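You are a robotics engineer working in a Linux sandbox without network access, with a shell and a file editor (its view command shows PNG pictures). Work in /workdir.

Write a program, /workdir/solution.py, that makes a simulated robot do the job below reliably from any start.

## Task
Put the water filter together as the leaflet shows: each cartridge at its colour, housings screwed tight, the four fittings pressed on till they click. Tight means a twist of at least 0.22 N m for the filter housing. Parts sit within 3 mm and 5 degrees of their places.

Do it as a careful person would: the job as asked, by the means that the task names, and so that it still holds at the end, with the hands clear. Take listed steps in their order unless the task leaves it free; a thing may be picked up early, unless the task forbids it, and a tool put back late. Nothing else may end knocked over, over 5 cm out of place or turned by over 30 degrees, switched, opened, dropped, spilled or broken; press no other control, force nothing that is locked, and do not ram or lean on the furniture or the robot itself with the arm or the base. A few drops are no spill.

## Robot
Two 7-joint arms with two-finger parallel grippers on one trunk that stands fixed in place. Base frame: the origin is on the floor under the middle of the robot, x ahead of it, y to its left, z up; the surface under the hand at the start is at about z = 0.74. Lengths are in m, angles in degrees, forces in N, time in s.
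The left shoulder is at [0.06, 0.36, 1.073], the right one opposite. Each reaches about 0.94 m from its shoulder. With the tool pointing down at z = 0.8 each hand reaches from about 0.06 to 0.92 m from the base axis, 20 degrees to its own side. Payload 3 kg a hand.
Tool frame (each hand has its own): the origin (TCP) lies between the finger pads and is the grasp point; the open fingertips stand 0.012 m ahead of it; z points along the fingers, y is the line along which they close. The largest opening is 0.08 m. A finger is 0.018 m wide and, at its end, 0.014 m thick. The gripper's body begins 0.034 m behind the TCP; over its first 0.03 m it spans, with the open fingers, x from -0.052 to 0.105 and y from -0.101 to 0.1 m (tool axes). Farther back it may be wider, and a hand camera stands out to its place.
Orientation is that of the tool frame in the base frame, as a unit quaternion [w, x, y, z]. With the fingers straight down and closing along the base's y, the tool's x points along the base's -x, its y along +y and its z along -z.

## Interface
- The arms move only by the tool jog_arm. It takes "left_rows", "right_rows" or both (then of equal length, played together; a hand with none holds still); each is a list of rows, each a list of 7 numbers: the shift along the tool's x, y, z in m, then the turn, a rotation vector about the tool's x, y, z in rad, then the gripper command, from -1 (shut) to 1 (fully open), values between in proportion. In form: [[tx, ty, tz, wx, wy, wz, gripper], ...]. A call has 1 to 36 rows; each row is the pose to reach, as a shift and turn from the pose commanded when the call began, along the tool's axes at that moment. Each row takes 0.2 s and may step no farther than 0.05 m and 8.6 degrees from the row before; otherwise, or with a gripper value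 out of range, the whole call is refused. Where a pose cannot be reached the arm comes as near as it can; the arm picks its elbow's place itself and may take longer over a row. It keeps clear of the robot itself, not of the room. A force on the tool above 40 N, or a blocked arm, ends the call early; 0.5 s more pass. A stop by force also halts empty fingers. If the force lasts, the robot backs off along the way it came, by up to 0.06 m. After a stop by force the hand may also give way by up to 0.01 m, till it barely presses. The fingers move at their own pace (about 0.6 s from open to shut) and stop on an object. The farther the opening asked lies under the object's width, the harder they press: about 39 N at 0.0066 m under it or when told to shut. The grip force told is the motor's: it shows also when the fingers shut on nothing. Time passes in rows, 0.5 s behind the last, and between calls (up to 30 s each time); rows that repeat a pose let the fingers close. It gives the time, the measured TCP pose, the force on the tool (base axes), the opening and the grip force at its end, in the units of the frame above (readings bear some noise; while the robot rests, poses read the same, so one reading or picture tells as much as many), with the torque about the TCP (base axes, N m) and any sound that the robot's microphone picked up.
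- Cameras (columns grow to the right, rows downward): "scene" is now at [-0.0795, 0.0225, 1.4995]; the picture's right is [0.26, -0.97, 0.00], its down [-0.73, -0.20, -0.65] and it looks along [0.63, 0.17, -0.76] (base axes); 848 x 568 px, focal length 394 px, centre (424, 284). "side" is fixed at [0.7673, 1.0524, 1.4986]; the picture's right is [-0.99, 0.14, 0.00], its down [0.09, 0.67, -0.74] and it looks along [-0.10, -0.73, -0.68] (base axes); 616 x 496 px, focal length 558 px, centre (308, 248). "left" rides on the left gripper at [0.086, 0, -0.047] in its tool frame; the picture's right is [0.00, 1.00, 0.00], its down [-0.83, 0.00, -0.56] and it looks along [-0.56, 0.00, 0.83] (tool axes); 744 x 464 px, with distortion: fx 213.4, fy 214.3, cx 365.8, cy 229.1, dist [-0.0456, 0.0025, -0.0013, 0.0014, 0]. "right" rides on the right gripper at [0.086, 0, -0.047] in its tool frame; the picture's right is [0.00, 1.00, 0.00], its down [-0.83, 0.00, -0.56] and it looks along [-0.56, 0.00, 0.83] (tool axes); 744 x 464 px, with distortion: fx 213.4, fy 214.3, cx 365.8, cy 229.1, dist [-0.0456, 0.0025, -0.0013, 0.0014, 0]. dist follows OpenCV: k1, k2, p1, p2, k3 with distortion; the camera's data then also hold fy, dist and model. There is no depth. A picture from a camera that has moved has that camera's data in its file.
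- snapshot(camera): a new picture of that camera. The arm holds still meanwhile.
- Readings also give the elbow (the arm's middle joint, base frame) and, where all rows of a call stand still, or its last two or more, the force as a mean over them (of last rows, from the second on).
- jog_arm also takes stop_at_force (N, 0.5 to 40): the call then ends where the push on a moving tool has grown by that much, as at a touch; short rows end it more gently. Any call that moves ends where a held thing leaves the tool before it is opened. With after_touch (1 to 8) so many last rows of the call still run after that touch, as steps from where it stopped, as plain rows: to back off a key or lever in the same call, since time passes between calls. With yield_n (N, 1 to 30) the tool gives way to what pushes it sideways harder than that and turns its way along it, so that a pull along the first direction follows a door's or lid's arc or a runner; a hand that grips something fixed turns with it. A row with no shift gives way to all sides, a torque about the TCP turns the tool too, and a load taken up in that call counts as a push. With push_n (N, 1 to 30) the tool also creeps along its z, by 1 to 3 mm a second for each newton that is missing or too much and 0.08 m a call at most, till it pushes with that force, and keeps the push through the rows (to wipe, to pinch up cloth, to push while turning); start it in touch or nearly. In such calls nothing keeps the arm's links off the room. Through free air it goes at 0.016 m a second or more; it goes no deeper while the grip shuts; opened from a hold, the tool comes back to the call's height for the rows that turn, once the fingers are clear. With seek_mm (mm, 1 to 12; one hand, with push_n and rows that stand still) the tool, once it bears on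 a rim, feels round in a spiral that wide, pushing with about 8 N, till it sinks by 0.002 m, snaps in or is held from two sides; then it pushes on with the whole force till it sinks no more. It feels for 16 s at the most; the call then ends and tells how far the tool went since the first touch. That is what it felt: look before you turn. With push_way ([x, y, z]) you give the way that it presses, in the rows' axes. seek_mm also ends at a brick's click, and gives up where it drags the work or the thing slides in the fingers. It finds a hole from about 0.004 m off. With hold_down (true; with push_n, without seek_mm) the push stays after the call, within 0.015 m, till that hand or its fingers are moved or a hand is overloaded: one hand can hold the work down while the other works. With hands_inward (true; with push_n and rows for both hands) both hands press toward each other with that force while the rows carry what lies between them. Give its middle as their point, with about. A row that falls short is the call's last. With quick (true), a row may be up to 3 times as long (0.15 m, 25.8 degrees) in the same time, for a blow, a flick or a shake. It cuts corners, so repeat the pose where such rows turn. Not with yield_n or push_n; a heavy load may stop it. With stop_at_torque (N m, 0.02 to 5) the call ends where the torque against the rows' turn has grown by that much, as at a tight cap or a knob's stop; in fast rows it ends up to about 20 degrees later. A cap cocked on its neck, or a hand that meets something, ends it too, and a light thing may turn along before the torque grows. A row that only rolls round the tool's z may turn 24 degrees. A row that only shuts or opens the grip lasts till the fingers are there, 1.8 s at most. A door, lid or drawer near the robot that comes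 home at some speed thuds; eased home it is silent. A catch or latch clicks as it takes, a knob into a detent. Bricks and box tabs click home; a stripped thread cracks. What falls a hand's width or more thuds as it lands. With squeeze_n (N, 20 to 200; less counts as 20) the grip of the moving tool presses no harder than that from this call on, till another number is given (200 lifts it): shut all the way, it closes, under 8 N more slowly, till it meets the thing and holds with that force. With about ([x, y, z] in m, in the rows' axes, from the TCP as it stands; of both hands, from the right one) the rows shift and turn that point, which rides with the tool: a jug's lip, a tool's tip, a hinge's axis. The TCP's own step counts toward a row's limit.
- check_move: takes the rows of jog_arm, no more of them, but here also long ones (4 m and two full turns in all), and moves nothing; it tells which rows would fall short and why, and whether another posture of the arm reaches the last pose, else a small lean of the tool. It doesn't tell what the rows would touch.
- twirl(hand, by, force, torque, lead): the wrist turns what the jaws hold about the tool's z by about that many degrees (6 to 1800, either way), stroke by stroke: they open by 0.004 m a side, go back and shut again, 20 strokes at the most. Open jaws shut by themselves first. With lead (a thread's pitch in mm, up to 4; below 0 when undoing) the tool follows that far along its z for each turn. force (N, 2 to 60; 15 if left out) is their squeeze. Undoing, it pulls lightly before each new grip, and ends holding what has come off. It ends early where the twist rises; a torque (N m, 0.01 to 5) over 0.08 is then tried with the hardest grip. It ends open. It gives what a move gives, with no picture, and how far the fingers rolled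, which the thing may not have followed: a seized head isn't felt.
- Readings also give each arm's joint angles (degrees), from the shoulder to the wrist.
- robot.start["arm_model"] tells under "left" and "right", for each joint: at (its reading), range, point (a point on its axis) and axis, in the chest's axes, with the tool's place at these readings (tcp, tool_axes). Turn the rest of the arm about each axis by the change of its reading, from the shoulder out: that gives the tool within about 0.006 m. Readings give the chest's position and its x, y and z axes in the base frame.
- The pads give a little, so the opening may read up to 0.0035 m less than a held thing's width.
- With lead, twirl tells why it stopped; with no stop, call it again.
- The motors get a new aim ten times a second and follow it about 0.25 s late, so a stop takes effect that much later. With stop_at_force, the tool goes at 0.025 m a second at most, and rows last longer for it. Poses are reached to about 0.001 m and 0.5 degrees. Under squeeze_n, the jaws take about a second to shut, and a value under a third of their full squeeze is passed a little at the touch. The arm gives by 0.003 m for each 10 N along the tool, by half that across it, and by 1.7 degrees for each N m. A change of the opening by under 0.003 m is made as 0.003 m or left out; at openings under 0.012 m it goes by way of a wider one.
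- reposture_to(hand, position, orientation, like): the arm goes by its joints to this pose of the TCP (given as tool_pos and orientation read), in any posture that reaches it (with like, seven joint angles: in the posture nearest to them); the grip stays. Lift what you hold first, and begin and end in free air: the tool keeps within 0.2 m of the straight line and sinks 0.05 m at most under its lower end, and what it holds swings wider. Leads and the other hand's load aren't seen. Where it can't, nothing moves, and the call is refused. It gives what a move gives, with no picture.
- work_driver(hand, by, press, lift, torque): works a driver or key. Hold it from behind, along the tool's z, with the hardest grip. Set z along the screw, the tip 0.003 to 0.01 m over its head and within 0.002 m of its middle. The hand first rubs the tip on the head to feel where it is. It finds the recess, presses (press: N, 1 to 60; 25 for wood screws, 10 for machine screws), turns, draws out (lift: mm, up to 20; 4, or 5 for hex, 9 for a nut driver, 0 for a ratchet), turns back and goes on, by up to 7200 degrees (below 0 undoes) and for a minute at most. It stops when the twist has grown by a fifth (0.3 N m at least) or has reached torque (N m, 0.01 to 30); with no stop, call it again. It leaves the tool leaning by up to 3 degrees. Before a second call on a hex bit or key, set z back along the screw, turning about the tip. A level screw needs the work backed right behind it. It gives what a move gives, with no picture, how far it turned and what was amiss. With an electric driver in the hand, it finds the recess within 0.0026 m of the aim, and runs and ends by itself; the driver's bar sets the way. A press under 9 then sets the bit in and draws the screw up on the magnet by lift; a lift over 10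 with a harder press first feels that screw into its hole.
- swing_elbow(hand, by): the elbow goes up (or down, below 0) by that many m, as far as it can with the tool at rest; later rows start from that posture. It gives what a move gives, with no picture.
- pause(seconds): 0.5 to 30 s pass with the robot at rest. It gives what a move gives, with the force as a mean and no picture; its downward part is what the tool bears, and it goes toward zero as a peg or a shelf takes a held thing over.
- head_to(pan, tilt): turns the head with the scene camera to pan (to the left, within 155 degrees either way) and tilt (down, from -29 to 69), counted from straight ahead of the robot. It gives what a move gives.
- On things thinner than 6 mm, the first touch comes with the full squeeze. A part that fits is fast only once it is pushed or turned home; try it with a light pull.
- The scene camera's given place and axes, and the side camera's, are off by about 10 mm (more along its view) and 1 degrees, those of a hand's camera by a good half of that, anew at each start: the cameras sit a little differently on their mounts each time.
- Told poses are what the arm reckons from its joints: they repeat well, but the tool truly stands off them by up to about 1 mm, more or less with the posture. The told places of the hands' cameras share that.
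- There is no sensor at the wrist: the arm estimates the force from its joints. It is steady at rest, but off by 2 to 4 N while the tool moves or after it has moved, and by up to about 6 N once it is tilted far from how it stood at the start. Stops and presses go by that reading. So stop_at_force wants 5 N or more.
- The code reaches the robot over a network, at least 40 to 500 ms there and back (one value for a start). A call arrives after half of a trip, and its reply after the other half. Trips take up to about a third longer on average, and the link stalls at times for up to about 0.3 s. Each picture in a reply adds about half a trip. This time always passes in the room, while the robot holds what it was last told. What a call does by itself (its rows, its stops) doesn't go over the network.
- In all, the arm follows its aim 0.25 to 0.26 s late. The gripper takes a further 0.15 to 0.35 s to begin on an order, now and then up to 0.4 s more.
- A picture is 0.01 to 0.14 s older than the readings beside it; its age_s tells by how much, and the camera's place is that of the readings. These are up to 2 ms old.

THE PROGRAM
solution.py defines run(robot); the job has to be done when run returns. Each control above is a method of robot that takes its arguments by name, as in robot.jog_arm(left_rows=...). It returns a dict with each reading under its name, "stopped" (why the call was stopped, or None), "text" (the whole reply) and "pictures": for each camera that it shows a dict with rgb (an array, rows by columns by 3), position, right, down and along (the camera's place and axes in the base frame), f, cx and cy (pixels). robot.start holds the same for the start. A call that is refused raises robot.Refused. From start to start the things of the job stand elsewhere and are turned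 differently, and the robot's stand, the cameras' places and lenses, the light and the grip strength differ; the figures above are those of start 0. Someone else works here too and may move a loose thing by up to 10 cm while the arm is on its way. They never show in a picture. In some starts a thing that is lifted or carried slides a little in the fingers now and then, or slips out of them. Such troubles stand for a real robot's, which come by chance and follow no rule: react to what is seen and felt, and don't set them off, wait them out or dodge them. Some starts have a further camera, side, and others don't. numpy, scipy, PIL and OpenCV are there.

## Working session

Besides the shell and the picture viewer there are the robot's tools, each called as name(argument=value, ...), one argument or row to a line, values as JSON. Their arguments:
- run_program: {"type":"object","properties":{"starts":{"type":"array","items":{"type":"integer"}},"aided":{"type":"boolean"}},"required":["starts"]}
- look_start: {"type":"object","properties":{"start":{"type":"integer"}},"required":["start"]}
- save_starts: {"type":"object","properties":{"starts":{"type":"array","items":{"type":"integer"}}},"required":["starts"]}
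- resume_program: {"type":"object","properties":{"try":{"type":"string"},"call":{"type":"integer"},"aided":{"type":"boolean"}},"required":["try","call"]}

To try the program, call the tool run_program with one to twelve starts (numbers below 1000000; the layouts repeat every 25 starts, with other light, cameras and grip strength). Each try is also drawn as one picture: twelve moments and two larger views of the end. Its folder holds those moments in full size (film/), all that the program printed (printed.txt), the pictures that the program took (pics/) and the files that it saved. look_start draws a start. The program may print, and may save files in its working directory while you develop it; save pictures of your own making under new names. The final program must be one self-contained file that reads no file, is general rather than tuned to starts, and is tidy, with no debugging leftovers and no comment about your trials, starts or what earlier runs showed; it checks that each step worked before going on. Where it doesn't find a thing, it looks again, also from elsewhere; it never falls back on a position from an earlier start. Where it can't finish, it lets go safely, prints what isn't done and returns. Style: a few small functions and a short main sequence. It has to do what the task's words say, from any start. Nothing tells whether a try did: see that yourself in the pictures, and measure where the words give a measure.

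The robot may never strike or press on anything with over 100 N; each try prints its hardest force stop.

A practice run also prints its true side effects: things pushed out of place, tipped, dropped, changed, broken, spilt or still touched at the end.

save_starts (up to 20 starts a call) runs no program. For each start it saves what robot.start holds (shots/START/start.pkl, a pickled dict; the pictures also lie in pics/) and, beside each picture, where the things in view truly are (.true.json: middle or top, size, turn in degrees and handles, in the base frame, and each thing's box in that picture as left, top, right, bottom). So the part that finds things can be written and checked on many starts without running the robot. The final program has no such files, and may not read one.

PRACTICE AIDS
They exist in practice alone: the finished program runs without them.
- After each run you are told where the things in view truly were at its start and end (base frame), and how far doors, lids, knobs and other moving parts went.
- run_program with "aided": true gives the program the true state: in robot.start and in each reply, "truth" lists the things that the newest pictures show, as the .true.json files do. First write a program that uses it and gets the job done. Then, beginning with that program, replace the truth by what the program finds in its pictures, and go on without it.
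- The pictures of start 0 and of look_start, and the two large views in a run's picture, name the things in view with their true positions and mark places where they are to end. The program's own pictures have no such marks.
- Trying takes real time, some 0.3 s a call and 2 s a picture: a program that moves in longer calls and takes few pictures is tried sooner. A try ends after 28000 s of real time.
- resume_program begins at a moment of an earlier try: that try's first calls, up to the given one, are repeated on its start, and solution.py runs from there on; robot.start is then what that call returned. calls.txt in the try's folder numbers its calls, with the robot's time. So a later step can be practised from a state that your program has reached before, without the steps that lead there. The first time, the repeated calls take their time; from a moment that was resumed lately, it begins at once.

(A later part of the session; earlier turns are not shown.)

```bash
cd /workdir; ls; cat mk.sh; wc -l src/*.py dev/log.py; cat src/a_arm.py
```

```text
dev
lg.sh
mk.sh
pics
runs
shots
solution.py
src
start0
tmp
#!/bin/bash
cd /workdir; cat src/a_arm.py src/b_vision.py src/b2_parts.py src/c_plan.py src/d_find.py src/e_steps.py "$@" > solution.py; python -c "import ast;ast.parse(open('solution.py').read())"; wc -l solution.py
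  118 src/a_arm.py
  111 src/b2_parts.py
  216 src/b_vision.py
  115 src/c_plan.py
  180 src/d_find.py
  209 src/e_steps.py
   71 dev/log.py
 1020 total
"""Assembles the water filter with the left arm and its hand camera.

A pose is [x, y, z, azimuth, pitch]: the camera faces along the azimuth and the
fingers lean that way by the pitch, so the jaws always close level.
"""
import itertools
from dataclasses import dataclass

import cv2
import numpy as np
from scipy.ndimage import gaussian_filter1d
from scipy.spatial.transform import Rotation

UP = np.array([0.0, 0.0, 1.0])


class Trouble(Exception):
    """A step did not work."""


# ---------------------------------------------------------------- the arm

def turned(vector):
    return Rotation.from_rotvec(vector).as_matrix()


def heading(degrees):
    angle = np.radians(degrees)
    return np.stack([np.cos(angle), np.sin(angle), 0 * angle], -1)


def bearing(vector):
    return np.degrees(np.arctan2(vector[..., 1], vector[..., 0]))


def wrapped(degrees, middle=0):
    return (degrees - middle + 180) % 360 - 180 + middle


def tool_axes(pose):
    ahead, side, pitch = heading(pose[..., 3]), heading(pose[..., 3] + 90), np.radians(pose[..., 4:])
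    along = ahead * np.sin(pitch) - UP * np.cos(pitch)
    return np.stack([np.cross(side, along), side, along], -1)


def lifted(pose, height):
    return pose + np.array([0, 0, height, 0, 0])


class Arm:
    """One arm. Rows count from the commanded pose, so that is tracked as `aim`."""

    def __init__(self, robot, side):
        self.robot, self.side, self.heard = robot, side, ""
        self.shoulder = np.array([0.06, 0.36 if side == "left" else -0.36, 1.073])
        self.read(robot.start)
        self.aim, self.aim_axes, self.jaws = self.position, self.axes, 1.0

    def read(self, reply):
        w, x, y, z = reply[self.side + "_orientation"]
        self.axes = Rotation.from_quat([x, y, z, w]).as_matrix()
        self.position = np.array(reply[self.side + "_tool_pos"])
        self.force = np.array(reply[self.side + "_ft_force"])
        self.twist = reply[self.side + "_ft_torque"][2]
        self.width = reply[self.side + "_gripper_width"]
        self.stopped = reply.get("stopped")
        self.heard += "".join(line for line in reply.get("text", "").splitlines() if line.startswith("heard"))

    def unwound(self, pose):
        """The same pose, with the azimuth counted in the wrist's range."""
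        middle = bearing(pose[:3] - self.shoulder) - 45
        return np.array([*pose[:3], wrapped(pose[3], middle), pose[4]])

    @property
    def pose(self):
        azimuth = bearing(self.aim_axes[:, 1]) - 90
        along = self.aim_axes[:, 2]
        pitch = np.degrees(np.arctan2(along @ heading(azimuth), -along[2]))
        return self.unwound(np.array([*self.aim, azimuth, pitch]))

    def row(self, pose):
        turn = Rotation.from_matrix(self.aim_axes.T @ tool_axes(pose)).as_rotvec()
        return [*map(float, (pose[:3] - self.aim) @ self.aim_axes), *map(float, turn), self.jaws]

    def play(self, poses, **options):
        """One call. The aim then follows the reading, by half where they nearly agree."""
        rows = {self.side + "_rows": [self.row(pose) for pose in poses]}
        self.read(self.robot.jog_arm(**rows, **options))
        goal, axes = poses[-1][:3], tool_axes(poses[-1])
        miss, tilt = self.position - goal, Rotation.from_matrix(self.axes @ axes.T).as_rotvec()
        share = 1.0 if self.stopped or np.linalg.norm(miss) > 0.0012 else 0.5
        if self.stopped and "stop_at_force" in options and np.linalg.norm(miss[:2]) < 0.004:
            miss, tilt = miss * UP, 0 * tilt  # a descent that ends at a touch stays aimed along its line
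        self.aim, self.aim_axes = goal + share * miss, turned(share * tilt) @ axes

    def move(self, goal, speed=0.18, spin=38, **options):
        """Goes straight to a pose; False if it was stopped on the way."""
        start, goal = self.pose, self.unwound(goal)
        seconds = max(np.linalg.norm((goal - start)[:3]) / speed, np.abs(goal - start)[3:].sum() / spin)
        poses = list(np.linspace(start, goal, int(seconds / 0.2) + 2)[1:]) + [goal]
        while poses:
            count = 20 if len(poses) > 22 else 22
            self.play(poses[:count], **options)
            poses = [] if self.stopped else poses[count:]
        return not self.stopped

    def grip(self, width, **options):
        self.jaws = float(np.clip(width / 0.04 - 1, -1, 1))
        self.play([self.pose], **options)
        return self.width

    def reaches(self, *poses):
        """Whether the arm can follow the way through these poses."""
        way = [self.pose] + [self.unwound(pose) for pose in poses]
        rows = [self.row(pose) for a, b in zip(way, way[1:])
                for pose in np.linspace(a, b, int(abs(b[3] - a[3]) / 60) + 2)[1:]]
        return "every row is in reach" in self.robot.check_move(**{self.side + "_rows": rows})["text"]
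```

```bash
cd /workdir; cat src/b_vision.py src/b2_parts.py
```

```text
# ---------------------------------------------------------------- seeing

# Hues as log(R/G), log(G/B) after white balance.
HUES = {"yellow": (0.15, 1.13), "green": (-0.8, 0.57), "orange": (0.68, 1.1), "red": (1.4, 0.08),
        "rubber": (1.05, 0.3), "blue": (-0.68, -0.68)}
PAINTS = list(HUES) + ["black", "white", "steel"]


class View:
    """A picture of the hand camera, with a likelihood map for each paint."""

    def __init__(self, picture, arm, mount):
        self.rgb, self.mount = picture["rgb"].astype(np.float32), mount
        self.told = np.array(picture["position"])
        self.told_axes = Rotation.from_matrix(np.c_[picture["right"], picture["down"], picture["along"]]).as_matrix()
        self.focal, self.centre = np.array([picture["f"], picture["fy"]]), np.array([picture["cx"], picture["cy"]])
        self.lens = picture["dist"]
        self.paints = paint_maps(cv2.GaussianBlur(self.rgb, (0, 0), 0.7))
        self.free = np.ones(self.rgb.shape[:2], np.float32)
        for part in (*np.split(finger_points(arm.width) - 0.003 * UP, 2), BODY[BODY[:, 0] < 0.025]):
            hull = cv2.convexHull(self.pixels(arm.position + part @ arm.axes.T).astype(np.int32))
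            cv2.fillConvexPoly(self.free, hull, 0)
        self.free = cv2.erode(self.free, np.ones((5, 5)), borderValue=0)

    @property
    def eye(self):
        return self.told + self.told_axes @ self.mount[:3]

    def pixels(self, points):
        seen = (points - self.eye) @ (self.told_axes @ turned(self.mount[3:]))
        x, y = np.moveaxis(seen[..., :2] / np.maximum(seen[..., 2:], 1e-3), -1, 0)
        k1, k2, p1, p2, k3 = self.lens
        r2 = np.minimum(x * x + y * y, 5)
        gain = 1 + r2 * (k1 + r2 * (k2 + r2 * k3))
        return np.stack([x * gain + 2 * p1 * x * y + p2 * (r2 + 2 * x * x),
                         y * gain + 2 * p2 * x * y + p1 * (r2 + 2 * y * y)], -1) * self.focal + self.centre

    def index(self, pixels):
        return tuple(np.clip(np.rint(pixels[..., k]), 0, self.free.shape[1 - k] - 1).astype(int) for k in (1, 0))

    def normals(self, edges):
        """The middle of each edge in the picture, and the way to its inside."""
        ends = self.pixels(edges)
        way = ends[..., 1, :] - ends[..., 0, :]
        way /= np.linalg.norm(way, axis=-1, keepdims=True) + 1e-9
        return ends.mean(-2), way[..., ::-1] * [1, -1]

    def contrast(self, edges, paints, depth):
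        """For each edge, how much more its inside has its paint than its outside; and whether it is in view."""
        middle, inward = self.normals(edges)
        reach = np.maximum(depth * self.focal[0] / np.linalg.norm(edges[..., 0, :] - self.eye, axis=-1), 1.5)
        inside, outside = (self.index(middle + sign * inward * reach[..., None]) for sign in (1, -1))
        seen = self.free[inside] * self.free[outside]
        return seen * (self.paints[(paints, *inside)] - self.paints[(paints, *outside)]), seen

    def trace(self, edges, paints, window):
        """Finds each edge within so many pixels, to a fraction of a pixel."""
        middle, inward = self.normals(edges)
        steps = np.arange(-window - 2, window + 2.1, 0.5)
        line = (middle[:, None] + inward[:, None] * steps[:, None]).astype(np.float32)
        colours = cv2.remap(self.rgb, line[..., 0], line[..., 1], cv2.INTER_CUBIC)
        slope = gaussian_filter1d(np.linalg.norm(colours[:, 5:-3] - colours[:, 3:-5], axis=-1), 1, axis=1)
        paint, free = self.paints[(paints[:, None], *self.index(line))], self.free[self.index(line)]
        mirror = 0.3 * (paints[:, None] == PAINTS.index("steel"))  # it shows its surroundings' colour
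        gain = (paint[:, 8:] - paint[:, :-8] + mirror) * free[:, 8:] * free[:, :-8]
        each = np.arange(len(line))
        best = np.clip((slope * (gain > 0.2)).argmax(1), 1, slope.shape[1] - 2)
        before, peak, after = (slope[each, best + k] for k in (-1, 0, 1))
        shift = steps[best + 4] + 0.25 * (before - after) / np.minimum(before - 2 * peak + after, -1e-6)
        found = (gain[each, best] > 0.2) & (peak > 4) & (peak >= before) & (peak >= after)
        return middle + inward * shift[:, None], inward * found[:, None]


def paint_maps(rgb):
    def hues(image):
        return -np.diff(np.log(image + 0.04), axis=-1)

    sample = rgb[::4, ::4].reshape(-1, 3)
    sample = sample[np.linalg.norm(hues(sample / 255) - 0.05, axis=-1) < 0.2]
    white = np.median(sample[sample[:, 1] >= np.percentile(sample[:, 1], 75)], 0)
    hue, light = hues(rgb / white), (rgb / white).max(-1)
    maps = {"steel": np.exp(-(hue ** 2).sum(-1) / 0.2)}
    for name, centre in HUES.items():
        centre = np.float32(centre)
        deeper = np.maximum(hue @ centre / (centre @ centre), 1)
        maps[name] = np.exp(-((hue / deeper[..., None] - centre) ** 2).sum(-1) / 0.2)
    maps["black"] = np.clip((0.5 - light) / 0.25, 0, 1) * maps["steel"]
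    maps["white"] = np.clip((light - 0.25) / 0.35, 0, 1) * maps["steel"] ** 2
    return np.stack([maps[name] for name in PAINTS]).astype(np.float32)


def placed(points, place):
    """From a thing's frame to the robot's. A place is [x, y, z, yaw, tilt x, tilt y]."""
    return place[:3] + points @ place_axes(place).T


def place_axes(place):
    return turned(np.radians([place[4], place[5], 0])) @ turned(UP * np.radians(place[3]))


def edges_of(outline, eye):
    """An outline, seen from a point of its own frame, as short edges with their paints."""
    lines = outline(eye)
    edges = np.concatenate([np.stack([line[:-1], line[1:]], 1) for _, line in lines])
    return edges, np.concatenate([[PAINTS.index(paint)] * (len(line) - 1) for paint, line in lines])


def edges_in(view, outline, place):
    edges, paints = edges_of(outline, (view.eye - place[:3]) @ place_axes(place))
    return placed(edges, place), paints


def support(view, outline, place, depth=0.0012):
    """How well the picture bears out a thing at this place, from 0 to about 0.8."""
    contrast, seen = view.contrast(*edges_in(view, outline, place), depth)
    return contrast.sum() / max(seen.sum(), 0.6 * len(seen))


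def refine(views, outline, place, spread, windows=(5, 3, 2, 1.5), mount_spread=0):
    """Fits a place to the edges in the pictures; with mount_spread, the camera's mount as well."""
    mount = views[0].mount
    values, prior = np.r_[place, mount], np.r_[place, np.zeros(6)]
    spread = np.r_[spread, np.ones(6) * mount_spread]
    steps = np.diag(spread)[spread > 0]

    def misses(values):
        mount[:] = values[6:]
        return np.concatenate([((view.pixels(placed(own, values)).mean(1) - found) * inward).sum(1)
                               for view, own, (found, inward) in traced])

    for window in windows:
        traced = []
        for view in views:
            own, paints = edges_of(outline, (view.eye - values[:3]) @ place_axes(values))
            traced.append((view, own, view.trace(placed(own, values), paints, window)))
        miss = misses(values)
        slopes = np.array([(misses(values + 0.01 * step) - miss) / 0.01 for step in steps])
        offset, change = (values - prior)[spread > 0] / spread[spread > 0], np.zeros(len(steps))
        for scale in np.linspace(window, max(0.4, window / 4), 6):
            weighted = slopes / (1 + ((miss + change @ slopes) / scale) ** 2)
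            change = -np.linalg.solve(weighted @ slopes.T + np.eye(len(steps)), weighted @ miss + offset)
        values = values + change @ steps
        mount[:] = values[6:]
    return values[:6]


def search(views, kind, middle, reach, yaws=(None,)):
    """Tries upright places on a grid around a point; yields the best ones with their scores."""
    steps = np.arange(-reach, reach + 1e-6, kind.grain)
    grid = middle + np.stack([*np.meshgrid(steps, steps), np.zeros((len(steps),) * 2)], -1).reshape(-1, 3)
    sides = [edges_of(kind.outline, 0.25 * UP - 0.12 * heading(angle)) for angle in range(0, 360, 30)]
    edges, paints = np.array([edges for edges, _ in sides]), sides[0][1]

    def rate(view, places, every):
        away = bearing(places[:, :3] - view.eye)
        yaw = away if yaws[0] is None else places[:, 3]
        axes = np.stack([heading(yaw), heading(yaw + 90), 0 * heading(yaw) + UP], 1)
        own = edges[np.rint((away - yaw) / 30).astype(int) % 12, ::every]
        contrast, seen = view.contrast(places[:, None, None, :3] + own @ axes[:, None], paints[::every], kind.grain)
        return np.array([contrast.mean(1), seen.mean(1)])

    places = []
    for view in views:
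        close = grid[np.linalg.norm(grid - view.eye, axis=1) < 0.55]
        for yaw in yaws:
            near = close
            for paint, point in kind.marks:
                spots = view.index(view.pixels(near + turned(UP * np.radians(yaw or 0)) @ point))
                near = near[view.paints[PAINTS.index(paint)][spots] * view.free[spots] > 0.3]
            near = np.c_[near, np.full(len(near), yaw or 0), np.zeros((len(near), 2))]
            places.append(near[np.argsort(-rate(view, near, 5)[0])[:max(20, 300 // len(yaws))]])
    places = np.unique(np.vstack(places), axis=0)
    total, weight = sum(rate(view, places, 2) for view in views)
    scores = total / np.maximum(weight, 0.8)
    while len(places) and scores.max() > 0.08:
        best = places[scores.argmax()]
        yield best, scores.max()
        apart = np.linalg.norm(places[:, :2] - best[:2], axis=1) > 0.016
        places, scores = places[apart], scores[apart]


# Outlines are lists of (paint, line); a line runs anticlockwise round its paint as the camera sees it.

def arc(x, y, z, radius, start=0, end=360):
    count = int(np.clip(radius * round(abs(end - start)) / 0.17, 6, 30))
    return np.array([x, y, z]) + radius * heading(np.linspace(start, end, count + 1))


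def rectangle(x, y, z, half_x, half_y):
    corners = np.array([x, y, z]) + np.array([[1, 1, 0], [-1, 1, 0], [-1, -1, 0], [1, -1, 0]]) * [half_x, half_y, 0]
    return [np.linspace(a, b, int(np.clip(np.linalg.norm(b - a) / 0.004, 5, 14)))[1:-1]
            for a, b in zip(corners, np.roll(corners, -1, 0))]


def tube(middle, radius, eye):
    """The two sides of a round tube."""
    ray, way = middle - eye, np.gradient(middle, axis=0, edge_order=2)
    side = np.cross(ray, way)
    distance = np.linalg.norm(side, axis=1, keepdims=True) / np.linalg.norm(way, axis=1, keepdims=True)
    side /= np.linalg.norm(side, axis=1, keepdims=True) + 1e-12
    toward = np.cross(side, way / np.linalg.norm(way, axis=1, keepdims=True))
    sine = np.minimum(radius / (distance + 1e-9), 0.9)
    return [(middle + radius * (sign * side * np.sqrt(1 - sine ** 2) + toward * sine))[::sign] for sign in (1, -1)]


def barrel(x, y, low, high, radius, eye):
    """An upright cylinder: the far rim of its top, the near rim of its foot and its sides."""
    away = bearing(np.array([x, y, 0]) - eye)
    sides = tube(np.linspace([x, y, low], [x, y, high], int(np.clip((high - low) / 0.003, 3, 16))), radius, eye)
    return [arc(x, y, high, radius, away - 90, away + 90), arc(x, y, low, radius, away + 100, away + 260), *sides]


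def painted(paint, lines):
    return [(paint, line) for line in lines]


# ---------------------------------------------------------------- the parts
# The base's frame: origin on its top at the middle collar, x to the inlet end, y to the labels.

COLLARS = {"yellow": 0.088, "black": 0.0, "green": -0.088}
BASE_HEIGHT = 0.034


def base_outline(eye):
    lines = [("orange", arc(-0.162, 0.0238, 0, 0.0107))]
    for paint, x in COLLARS.items():
        lines += painted(paint, rectangle(x, 0.0378, 0, 0.0239, 0.0049))
    for paint, y in (("red", 0.0237), ("blue", -0.0223)):
        lines += painted(paint, barrel(0.158, y, 0, 0.0127, 0.0101, eye)[:2])
        lines.append((paint, arc(0.158, y, 0.0127, 0.0049)[::-1]))
    lines.append(("black", arc(-0.162, -0.022, 0.0128, 0.005)))
    return lines + painted("white", rectangle(-0.004, 0.0004, -0.0015, 0.184, 0.0477))


def seal_outline(eye):
    return painted("rubber", tube(arc(0, 0, 0, 0.0261), 0.0023, eye))


def cartridge_outline(paint):
    def outline(eye):
        away = bearing(-eye)
        body = barrel(0, 0, 0.008, 0.080, 0.0185, eye)[1:] + [arc(0, 0, 0.082, 0.0192, away + 250, away + 110)]
        caps = [arc(0, 0, 0.0895, 0.0183, away - 90, away + 90), arc(0, 0, 0.0012, 0.0191, away + 110, away + 250)]
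        return painted(paint, body) + painted("white", caps) + [("black", arc(0, 0, 0.0899, 0.0047))]
    return outline


def housing_outline(eye):
    away = bearing(-eye)
    return painted("blue", [arc(0, 0, z, radius, away + start, away + end) for z, radius, start, end in (
        (0.1072, 0.0173, -70, 70), (0.0913, 0.0274, 40, 90), (0.0913, 0.0274, -90, -40), (0.0876, 0.0276, 100, 260),
        (0.014, 0.0284, 255, 105), (0.0006, 0.0284, 105, 255))])


def knob_outline(eye):
    return painted("orange", barrel(0, 0, 0, 0.0186, 0.0115, eye)[:1] + barrel(0, 0, 0, 0.017, 0.0122, eye)[1:])


def stopper_outline(eye):
    return painted("red", barrel(0, 0, 0.0138, 0.0264, 0.0083, eye))


def elbow_outline(eye):
    nose = tube(np.linspace([0.009, 0, 0.0257], [0.02, 0, 0.0257], 6), 0.0064, eye)
    return painted("blue", barrel(0, 0, 0.014, 0.033, 0.0089, eye) + nose)


def spout_outline(eye):
    bend = 0.0134 * heading(np.linspace(180, 90, 5))[:, [0, 2, 1]]
    middle = np.vstack([np.linspace([0, 0, 0.04], [0, 0, 0.083], 10), [0.0134, 0, 0.0875] + bend,
                        [0.0234, 0, 0.0875] + bend[::-1] * [-1, 1, 1]])
    return painted("steel", tube(middle, 0.0052, eye) + [arc(0, 0, 0.033, 0.0094)])


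def grips(pitches, *holds):
    """Ways to take a part: azimuth from its x axis, pitch, the TCP in its frame, its width there."""
    return np.array([(turn, pitch, *point, width) for turn, point, width in holds for pitch in pitches], float)


@dataclass(eq=False)
class Kind:
    name: str
    outline: callable
    marks: list  # (paint, point) that a search starts from
    least: float  # support that counts as seen
    rest: float  # height of its frame over the table as it is laid out
    posts: list  # (x, radius, top) of upright cylinders that cover it
    grips: np.ndarray = None
    play: float = 0.014  # how much wider than the part the jaws open to take it
    entry: float = 0.014  # how far above its seat it begins to engage
    keyed: bool = False  # whether its yaw matters
    grain: float = 0.002


LEANS = range(-50, 56, 5)
BASE = Kind("base", base_outline, [(paint, [x, 0.0378, 0]) for paint, x in COLLARS.items()], 0.17, BASE_HEIGHT,
            [(x, 0.05, 0.016) for x in np.linspace(-0.16, 0.16, 7)], keyed=True, grain=0.003)
SEAL = Kind("seal", seal_outline, [("rubber", [0.0261, 0, 0]), ("rubber", [-0.013, 0.0226, 0])], 0.3, 0.0183,
            [(0, 0.0284, 0.0025)], grips([0], (0, (0, 0.0261, 0.0103), 0.0046)), 0.0085)
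CARTRIDGES = {paint: Kind(paint + " cartridge", cartridge_outline(paint),
                          [("black", [0, 0, 0.09]), ("white", [0.012, 0, 0.09]), ("white", [-0.012, 0, 0.09]),
                           (paint, [0, 0, 0.025])], 0.22, 0, [(0, 0.019, 0.09)],
                          np.vstack([grips(LEANS, (0, (0, 0, 0.08), 0.0376)), grips([50], (0, (-0.005, 0, 0.083), 0.0376))]),
                          0.02, 0.016) for paint in COLLARS}
HOUSING = Kind("housing", housing_outline, [("blue", [x, y, 0.108]) for x in (-0.01, 0.01) for y in (-0.01, 0.01)],
               0.13, 0, [(0, 0.0285, 0.096), (0, 0.018, 0.108)], grips([0], (0, (0, 0, 0.088), 0.0543)), 0.02, 0.087,
               grain=0.0025)
STOPPER = Kind("stopper", stopper_outline, [("red", [0, 0, 0.02])], 0.3, 0.008, [(0, 0.009, 0.027)],
               grips(LEANS, (0, (0, 0, 0.027), 0.0165)))
ELBOW = Kind("elbow", elbow_outline, [("blue", [0, 0, 0.026]), ("blue", [0.015, 0, 0.026])], 0.22, 0.008,
             [(0, 0.009, 0.036), (0.013, 0.007, 0.033)],
             grips(LEANS, *[(turn, (0.0055, 0, 0.031), 0.0281) for turn in (90, -90)],
                   *[(turn, (0.002, 0, 0.031), 0.0175) for turn in (0, 180)]), keyed=True)
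KNOB = Kind("knob", knob_outline, [("orange", [0, 0, 0.012])], 0.3, 0.008, [(0, 0.0125, 0.019)],
            grips(range(-30, 31, 5), (0, (0, 0, 0.018), 0.024)))
SPOUT = Kind("spout", spout_outline, [("steel", [0.021, 0, 0.102])], 0.08, 0.008,
             [(x, 0.007, 0.108) for x in (0, 0.013, 0.026, 0.039)],
             grips(LEANS, *[(turn, (0.014, 0, 0.098), 0.0101) for turn in (0, 180)],
                   *[(turn, (0.0184, 0, 0.088), 0.047) for turn in (90, -90)]), 0.022, keyed=True)

# The leaflet's steps: each part with its seat [x, y, z, yaw] in the base's frame.
LEAFLET = [[(SEAL, [x, 0, 0.002, 0]) for x in COLLARS.values()],
           [(CARTRIDGES[paint], [x, 0, 0, 0]) for paint, x in COLLARS.items()],
           [(HOUSING, [x, 0, 0.004, 0]) for x in COLLARS.values()],
           [(STOPPER, [0.158, 0.0237, 0, 0])], [(ELBOW, [0.158, -0.0223, 0, 90])],
           [(KNOB, [-0.162, 0.0238, 0, 0])], [(SPOUT, [-0.162, -0.022, 0, 90])]]
```

```bash
cd /workdir; cat src/c_plan.py src/d_find.py
```

```text
# ---------------------------------------------------------------- planning

AZIMUTHS = np.arange(-180, 180, 10)
RELEASE = 0.005  # how much the jaws open to let a part go


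def box_points(*spans):
    """Points on the faces of a box, at most 12 mm apart."""
    grid = np.array(list(itertools.product(*[np.linspace(a, b, int(abs(b - a) / 0.012) + 2) for a, b in spans])))
    return grid[((grid == grid.min(0)) | (grid == grid.max(0))).any(1)]


BODY = np.vstack([box_points((-0.021, 0.021), (-0.101, 0.101), (-0.07, -0.034)),
                  box_points((-0.03, 0.03), (-0.101, 0.101), (-0.11, -0.10)),
                  box_points((-0.052, -0.025), (-0.017, 0.017), (-0.08, -0.043)),
                  box_points((0.072, 0.107), (-0.015, 0.015), (-0.08, -0.04)),
                  box_points((0.02, 0.08), (-0.015, 0.015), (-0.07, -0.06))])


def finger_points(width):
    half = np.vstack([box_points((-0.009, 0.009), (width / 2, width / 2 + 0.014), (-0.01, 0.012)),
                      box_points((-0.01, 0.01), (width / 2 + 0.015, width / 2 + 0.026), (-0.034, -0.02))])
    return np.vstack([half, half * [1, -1, 1]])


def clearance(points, posts):
    """Least distance of each set of points from upright cylinders (x, y, radius, top)."""
    least = np.full(points.shape[:-2], 1.0)
    for x, y, radius, top in posts:
        out, over = np.hypot(points[..., 0] - x, points[..., 1] - y) - radius, points[..., 2] - top
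        distance = np.where((out > 0) & (over > 0), np.hypot(out, over), np.maximum(out, over))
        least = np.minimum(least, distance.min(-1))
    return least


def posts_of(kind, place):
    return [(*placed(np.array([x, 0, 0]), place)[:2], radius, place[2] + top) for x, radius, top in kind.posts]


def pose_costs(job, poses, part, width):
    """How awkward each pose is with this part: little room, little reach to spare, much lean."""
    axes, tcp, shoulder = tool_axes(poses), poses[:, :3], job.arm.shoulder
    along = axes[:, :, 2]
    hand = tcp[:, None] + np.vstack([BODY, finger_points(width)]) @ axes.transpose(0, 2, 1)
    body, flange = hand[:, :len(BODY)], tcp - 0.207 * along
    inward = shoulder - flange
    inward -= along * (inward * along).sum(1, keepdims=True)
    wrist = flange + 0.088 * inward / np.linalg.norm(inward, axis=1, keepdims=True)
    links = np.stack([tcp - 0.14 * along, flange, wrist, 0.85 * wrist + 0.15 * shoulder], 1)
    posts = [post for post in job.posts(part) if np.linalg.norm(post[:2] - tcp[0, :2]) < 0.35]
    along_base, front = place_axes(job.base).T[:2]  # leaflets stand behind the base and past its outlet end
    beyond = (tcp[0] - job.base[:3]) @ along_base < -0.1
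    wall = min(job.base[:3] @ front - (0.085 if beyond else 0.14), tcp[0] @ front - 0.09)
    room = np.minimum.reduce([clearance(body, posts), clearance(links, posts) - 0.06,
                              2.5 * clearance(hand[:, len(BODY):], posts) + 0.004,
                              clearance(body, posts_of(BASE, job.base)), body[..., 2].min(1) - job.table - 0.02,
                              (hand @ front).min(1) - wall])
    spare = 0.7194 - np.linalg.norm(wrist - shoulder, axis=1)
    roll = np.abs(wrapped(poses[:, 3] - bearing(tcp - shoulder) + 45))
    costs = (np.maximum(0.025 - room, 0) ** 2 * 2e4 + np.maximum(0.02 - spare, 0) * 100
             + np.abs(poses[:, 4]) / 25 + roll / 200 + np.maximum(roll - 120, 0) / 10)
    return np.where((room > 0.002) & (spare > 0.001) & (roll < 150), costs, np.inf)


def grasp_pose(place, grip):
    """The pose for a grip on a part that stands at a place."""
    return np.array([*placed(grip[2:5], place * [1, 1, 1, 1, 0, 0]), place[3] + grip[0], grip[1]])


def facing(place, yaw):
    return np.array([*place[:3], yaw, *place[4:]])


def grip_costs(job, part, place, keyed, play):
    """The yaws that the part may have at a place, and the cost of each grip at each of them."""
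    yaws, grips = [place[3]] if keyed else AZIMUTHS, part.kind.grips
    poses = np.array([[grasp_pose(facing(place, yaw), grip) for grip in grips] for yaw in yaws])
    costs = np.zeros(poses.shape[:2])
    for width in set(grips[:, 5]):
        same = grips[:, 5] == width
        costs[:, same] = pose_costs(job, poses[:, same].reshape(-1, 5), part, width + play).reshape(len(yaws), -1)
    return yaws, costs


def plan(job, part):
    """Chooses the grip, the part's yaw at the pick, and where to set it down with which yaw.

    That is its seat, or else a spot that another part has left, where it can be gripped anew.
    """
    kind, seat = part.kind, job.seat(part)
    pick_yaws, pick = grip_costs(job, part, part.place, kind.keyed, kind.play)
    seat_yaws, put = grip_costs(job, part, seat, kind.keyed, RELEASE)
    grip = (pick.min(0) + put.min(0)).argmin()
    options = [(pick.min(0)[grip] + put.min(0)[grip], grip, None, seat_yaws[put[:, grip].argmin()])]
    for spot in job.spare_spots(part) if options[0][0] > 14 else []:
        yaws, middle = grip_costs(job, part, spot, False, kind.play)
        first, second = pick.min(0) + middle, put.min(0) + middle
        best = (first.min(1) + second.min(1)).argmin()
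        options.append((first[best].min() + second[best].min() + 2, first[best].argmin(), spot, yaws[best]))
    cost, grip, spot, yaw = min(options, key=lambda option: option[0])
    if not np.isfinite(cost):
        raise Trouble("the hand finds no room")
    return Plan(kind.grips[grip], pick_yaws[pick[:, grip].argmin()], spot, yaw)


@dataclass
class Plan:
    grip: np.ndarray
    pick_yaw: float
    spot: np.ndarray  # None for the seat
    put_yaw: float

    def at(self, part):
        return part.place if part.kind.keyed else facing(part.place, self.pick_yaw)

# ---------------------------------------------------------------- finding things

TABLE = 0.74
ROW = {KNOB: 0, STOPPER: 0.05, ELBOW: 0.105, SPOUT: 0.165}
OVERVIEWS = np.array([[0.58, 0.36, 1.06, 0, 0], [0.5, 0.2, 1.1, -45, 0], [0.6, 0.5, 1.1, -60, 10]])
# Poses in the base's frame.
CALIBRATION = [(-0.05, 0.03, 0.146, 0, -10), (0.05, 0.03, 0.146, -180, -10), (0, -0.02, 0.146, -90, 10)]
LOOKOUTS = [(0, 0.1, 0.2, -90, 0), (-0.28, 0.06, 0.21, -90, 0), (0.26, 0.11, 0.2, -90, -5),
            (0.26, 0.03, 0.2, -30, 10), (0.2, 0.22, 0.2, -60, -10), (-0.1, 0.2, 0.2, -120, -10), (-0.25, 0.05, 0.24, -160, 0)]


@dataclass(eq=False)
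class Part:
    kind: Kind
    seat: list
    place: np.ndarray = None  # where it was last seen
    left: np.ndarray = None  # where it was taken from
    fitted: bool = False


class Job:
    """The arm, its camera, and what is known of the scene."""

    def __init__(self, robot):
        self.robot, self.arm = robot, Arm(robot, "left")
        self.mount, self.base, self.table = np.zeros(6), None, TABLE
        self.steps = [[Part(kind, seat) for kind, seat in step] for step in LEAFLET]
        self.parts = sum(self.steps, [])
        self.load = None  # the part in the hand, its origin and its axes in the tool's frame

    def look(self):
        return View(self.robot.snapshot(camera="left")["pictures"]["left"], self.arm, self.mount)

    def over_base(self, pose):
        return np.array([*placed(np.array(pose[:3]), self.base), self.base[3] + pose[3], pose[4]])

    def seat(self, part):
        return np.array([*self.over_base([*part.seat, 0]), 0])

    def posts(self, but=None):
        """Cylinders round all other parts, and round the seats that are still empty."""
        posts = []
        for part in self.parts:
            if part is not but and part.fitted:
                posts += posts_of(part.kind, self.seat(part))
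            elif part is not but and part.place is not None:
                posts += posts_of(part.kind, part.place)
                posts += [(*self.seat(part)[:2], 0.0105, self.base[2] + 0.013)] * bool(part.seat[1])
        return posts

    def spare_spots(self, part):
        """Where a part can be set down: a fitting in the stopper's holder, others where the like of them stood."""
        if part.kind in (ELBOW, SPOUT):
            if part.left is None:
                self.holder = part.place * [1, 1, 1, 0, 0, 0]
                self.holder[:3] -= (ROW[part.kind] - ROW[STOPPER]) * heading(part.place[3] - 90)
            return [self.holder]
        return [other.left for other in self.parts if other.fitted and other.kind.rest == part.kind.rest == 0]


def travel(job, goal):
    """Goes to a pose over the top of whatever stands on the way."""
    arm, start = job.arm, job.arm.pose
    hand = np.vstack([BODY, finger_points(arm.width), *([job.load[1]] if job.load else [])])
    hang = max(-(hand @ tool_axes(pose)[2]).min() for pose in (start, goal))
    way = np.linspace(start[:2], goal[:2], 12)
    tops = [top for x, y, _, top in job.posts(job.load and job.load[0]) if np.hypot(*(way - [x, y]).T).min() < 0.16]
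    known = all(part.place is not None for part in job.parts)
    height = max(tops + [job.table + (0.055 if known else 0.12)]) + hang + 0.02
    if np.abs(arm.unwound(goal) - start)[[0, 1, 3, 4]] @ [1, 1, 0.002, 0.002] > 0.02:
        for pose in (start, goal):
            if pose[2] < height - 0.002:
                go(arm, lifted(pose, height - pose[2]))
    go(arm, goal)


def go(arm, pose, **options):
    if not arm.move(pose, **options):
        raise Trouble(arm.stopped)


def search_base(job, view, middle, reach):
    for place, score in search([view], BASE, np.array([*middle[:2], job.table + BASE.rest]), reach, np.arange(0, 360, 3)):
        return place if score > BASE.least else None


def find_base(job):
    """Looks for the base from high up."""
    for pose in OVERVIEWS:
        travel(job, pose)
        view = job.look()
        job.base = search_base(job, view, pose, 0.45)
        if job.base is not None:
            return view
    raise Trouble("the base is not in sight")


def calibrate(job):
    """Fits the hand camera's mount and the base's place together, from several sides."""
    for _ in range(3):
        job.mount[:] = 0
        views = [find_base(job)]
        for pose in CALIBRATION:
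            travel(job, job.over_base(pose))
            views.append(job.look())
            job.base = refine(views, base_outline, job.base, [0.02, 0.02, 0.002, 3, 0, 0], (14, 10, 6, 3, 2, 1.5), MOUNT_SPREAD)
        if abs(job.base[2] - BASE.rest - TABLE) < 0.003:
            job.base[2] = TABLE + BASE.rest
        job.base = refine(views, base_outline, job.base, [0.02, 0.02, 0, 3, 0, 0], (2, 1.5, 1.5), MOUNT_SPREAD)
        job.table = job.base[2] - BASE.rest
        if min(support(view, base_outline, job.base) for view in views) > 0.25:
            return views
    raise Trouble("the pictures of the base do not agree")


MOUNT_SPREAD = np.array([0.008] * 3 + [0.012] * 3)


def sight_base(job, view):
    """Follows the base in a new picture; False if it has moved by more than a little."""
    known = job.base
    for attempt in range(2):
        guess = search_base(job, view, known, 0.15) if attempt else known
        if guess is not None:
            place = refine([view], base_outline, guess, [0.01, 0.01, 0, 3, 0, 0], (10, 6, 3, 2, 1.5, 1.5))
            if support(view, base_outline, place) > 0.25:
                job.base = place
                return np.linalg.norm((place - known)[:4] * [1, 1, 1, 0.003]) < 0.008
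    view = find_base(job)
    job.base = refine([view], base_outline, job.base, [0.01, 0.01, 0, 3, 0, 0], (6, 3, 2, 1.5))
    return False


def sight(part, views, guess):
    """Fits a standing part near a guess; True if the pictures bear it out."""
    kind = part.kind
    tilt = 2 if kind is SPOUT else 0
    place = refine(views, kind.outline, guess, [0.004, 0.004, 0, 8 * kind.keyed, tilt, tilt], (6, 4, 2, 1.5, 1.5))
    seen = max(support(view, kind.outline, place) for view in views) > kind.least
    if seen:
        part.place = place
    return seen


def spot(job, part, views, middle, reach, yaws=range(0, 360, 12)):
    """Searches the pictures for a loose part round a point."""
    kind = part.kind
    taken = posts_of(BASE, job.base) + [(*other.place[:2], 0.02, 0) for other in job.parts
                                        if other is not part and other.place is not None and not other.fitted]
    middle = np.array([*middle[:2], job.table + kind.rest])
    for guess, _ in itertools.islice(search(views, kind, middle, reach, yaws if kind.keyed else (None,)), 8):
        if all(np.hypot(*(guess[:2] - [x, y])) > radius for x, y, radius, _ in taken) and sight(part, views, guess):
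            return True
    return False


def spot_in_row(job, part, views):
    """The elbow and the spout stand on their board in line with the knob and the stopper."""
    knob, stopper = (other.place for kind in (KNOB, STOPPER) for other in job.parts if other.kind is kind)
    if knob is None or stopper is None:
        return False
    yaw = bearing(stopper - knob)
    return spot(job, part, views, knob[:3] + ROW[part.kind] * heading(yaw), 0.004, [yaw + 90])


def survey(job, wanted, views=()):
    """Goes from lookout to lookout till all wanted parts are found."""
    views, wanted = list(views), sorted(wanted, key=lambda part: part.kind.keyed)
    for part in wanted:
        part.place = None
    for count, pose in enumerate(LOOKOUTS, 1):
        travel(job, job.over_base(pose))
        views.append(job.look())
        if count >= 3 or len(wanted) == 1:
            wanted = [part for part in wanted if not (spot_in_row(job, part, views) if part.kind.keyed
                                                      else spot(job, part, views, job.base, 0.55))]
            if not wanted:
                return
    raise Trouble("not in sight: " + ", ".join(part.kind.name for part in wanted))
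```

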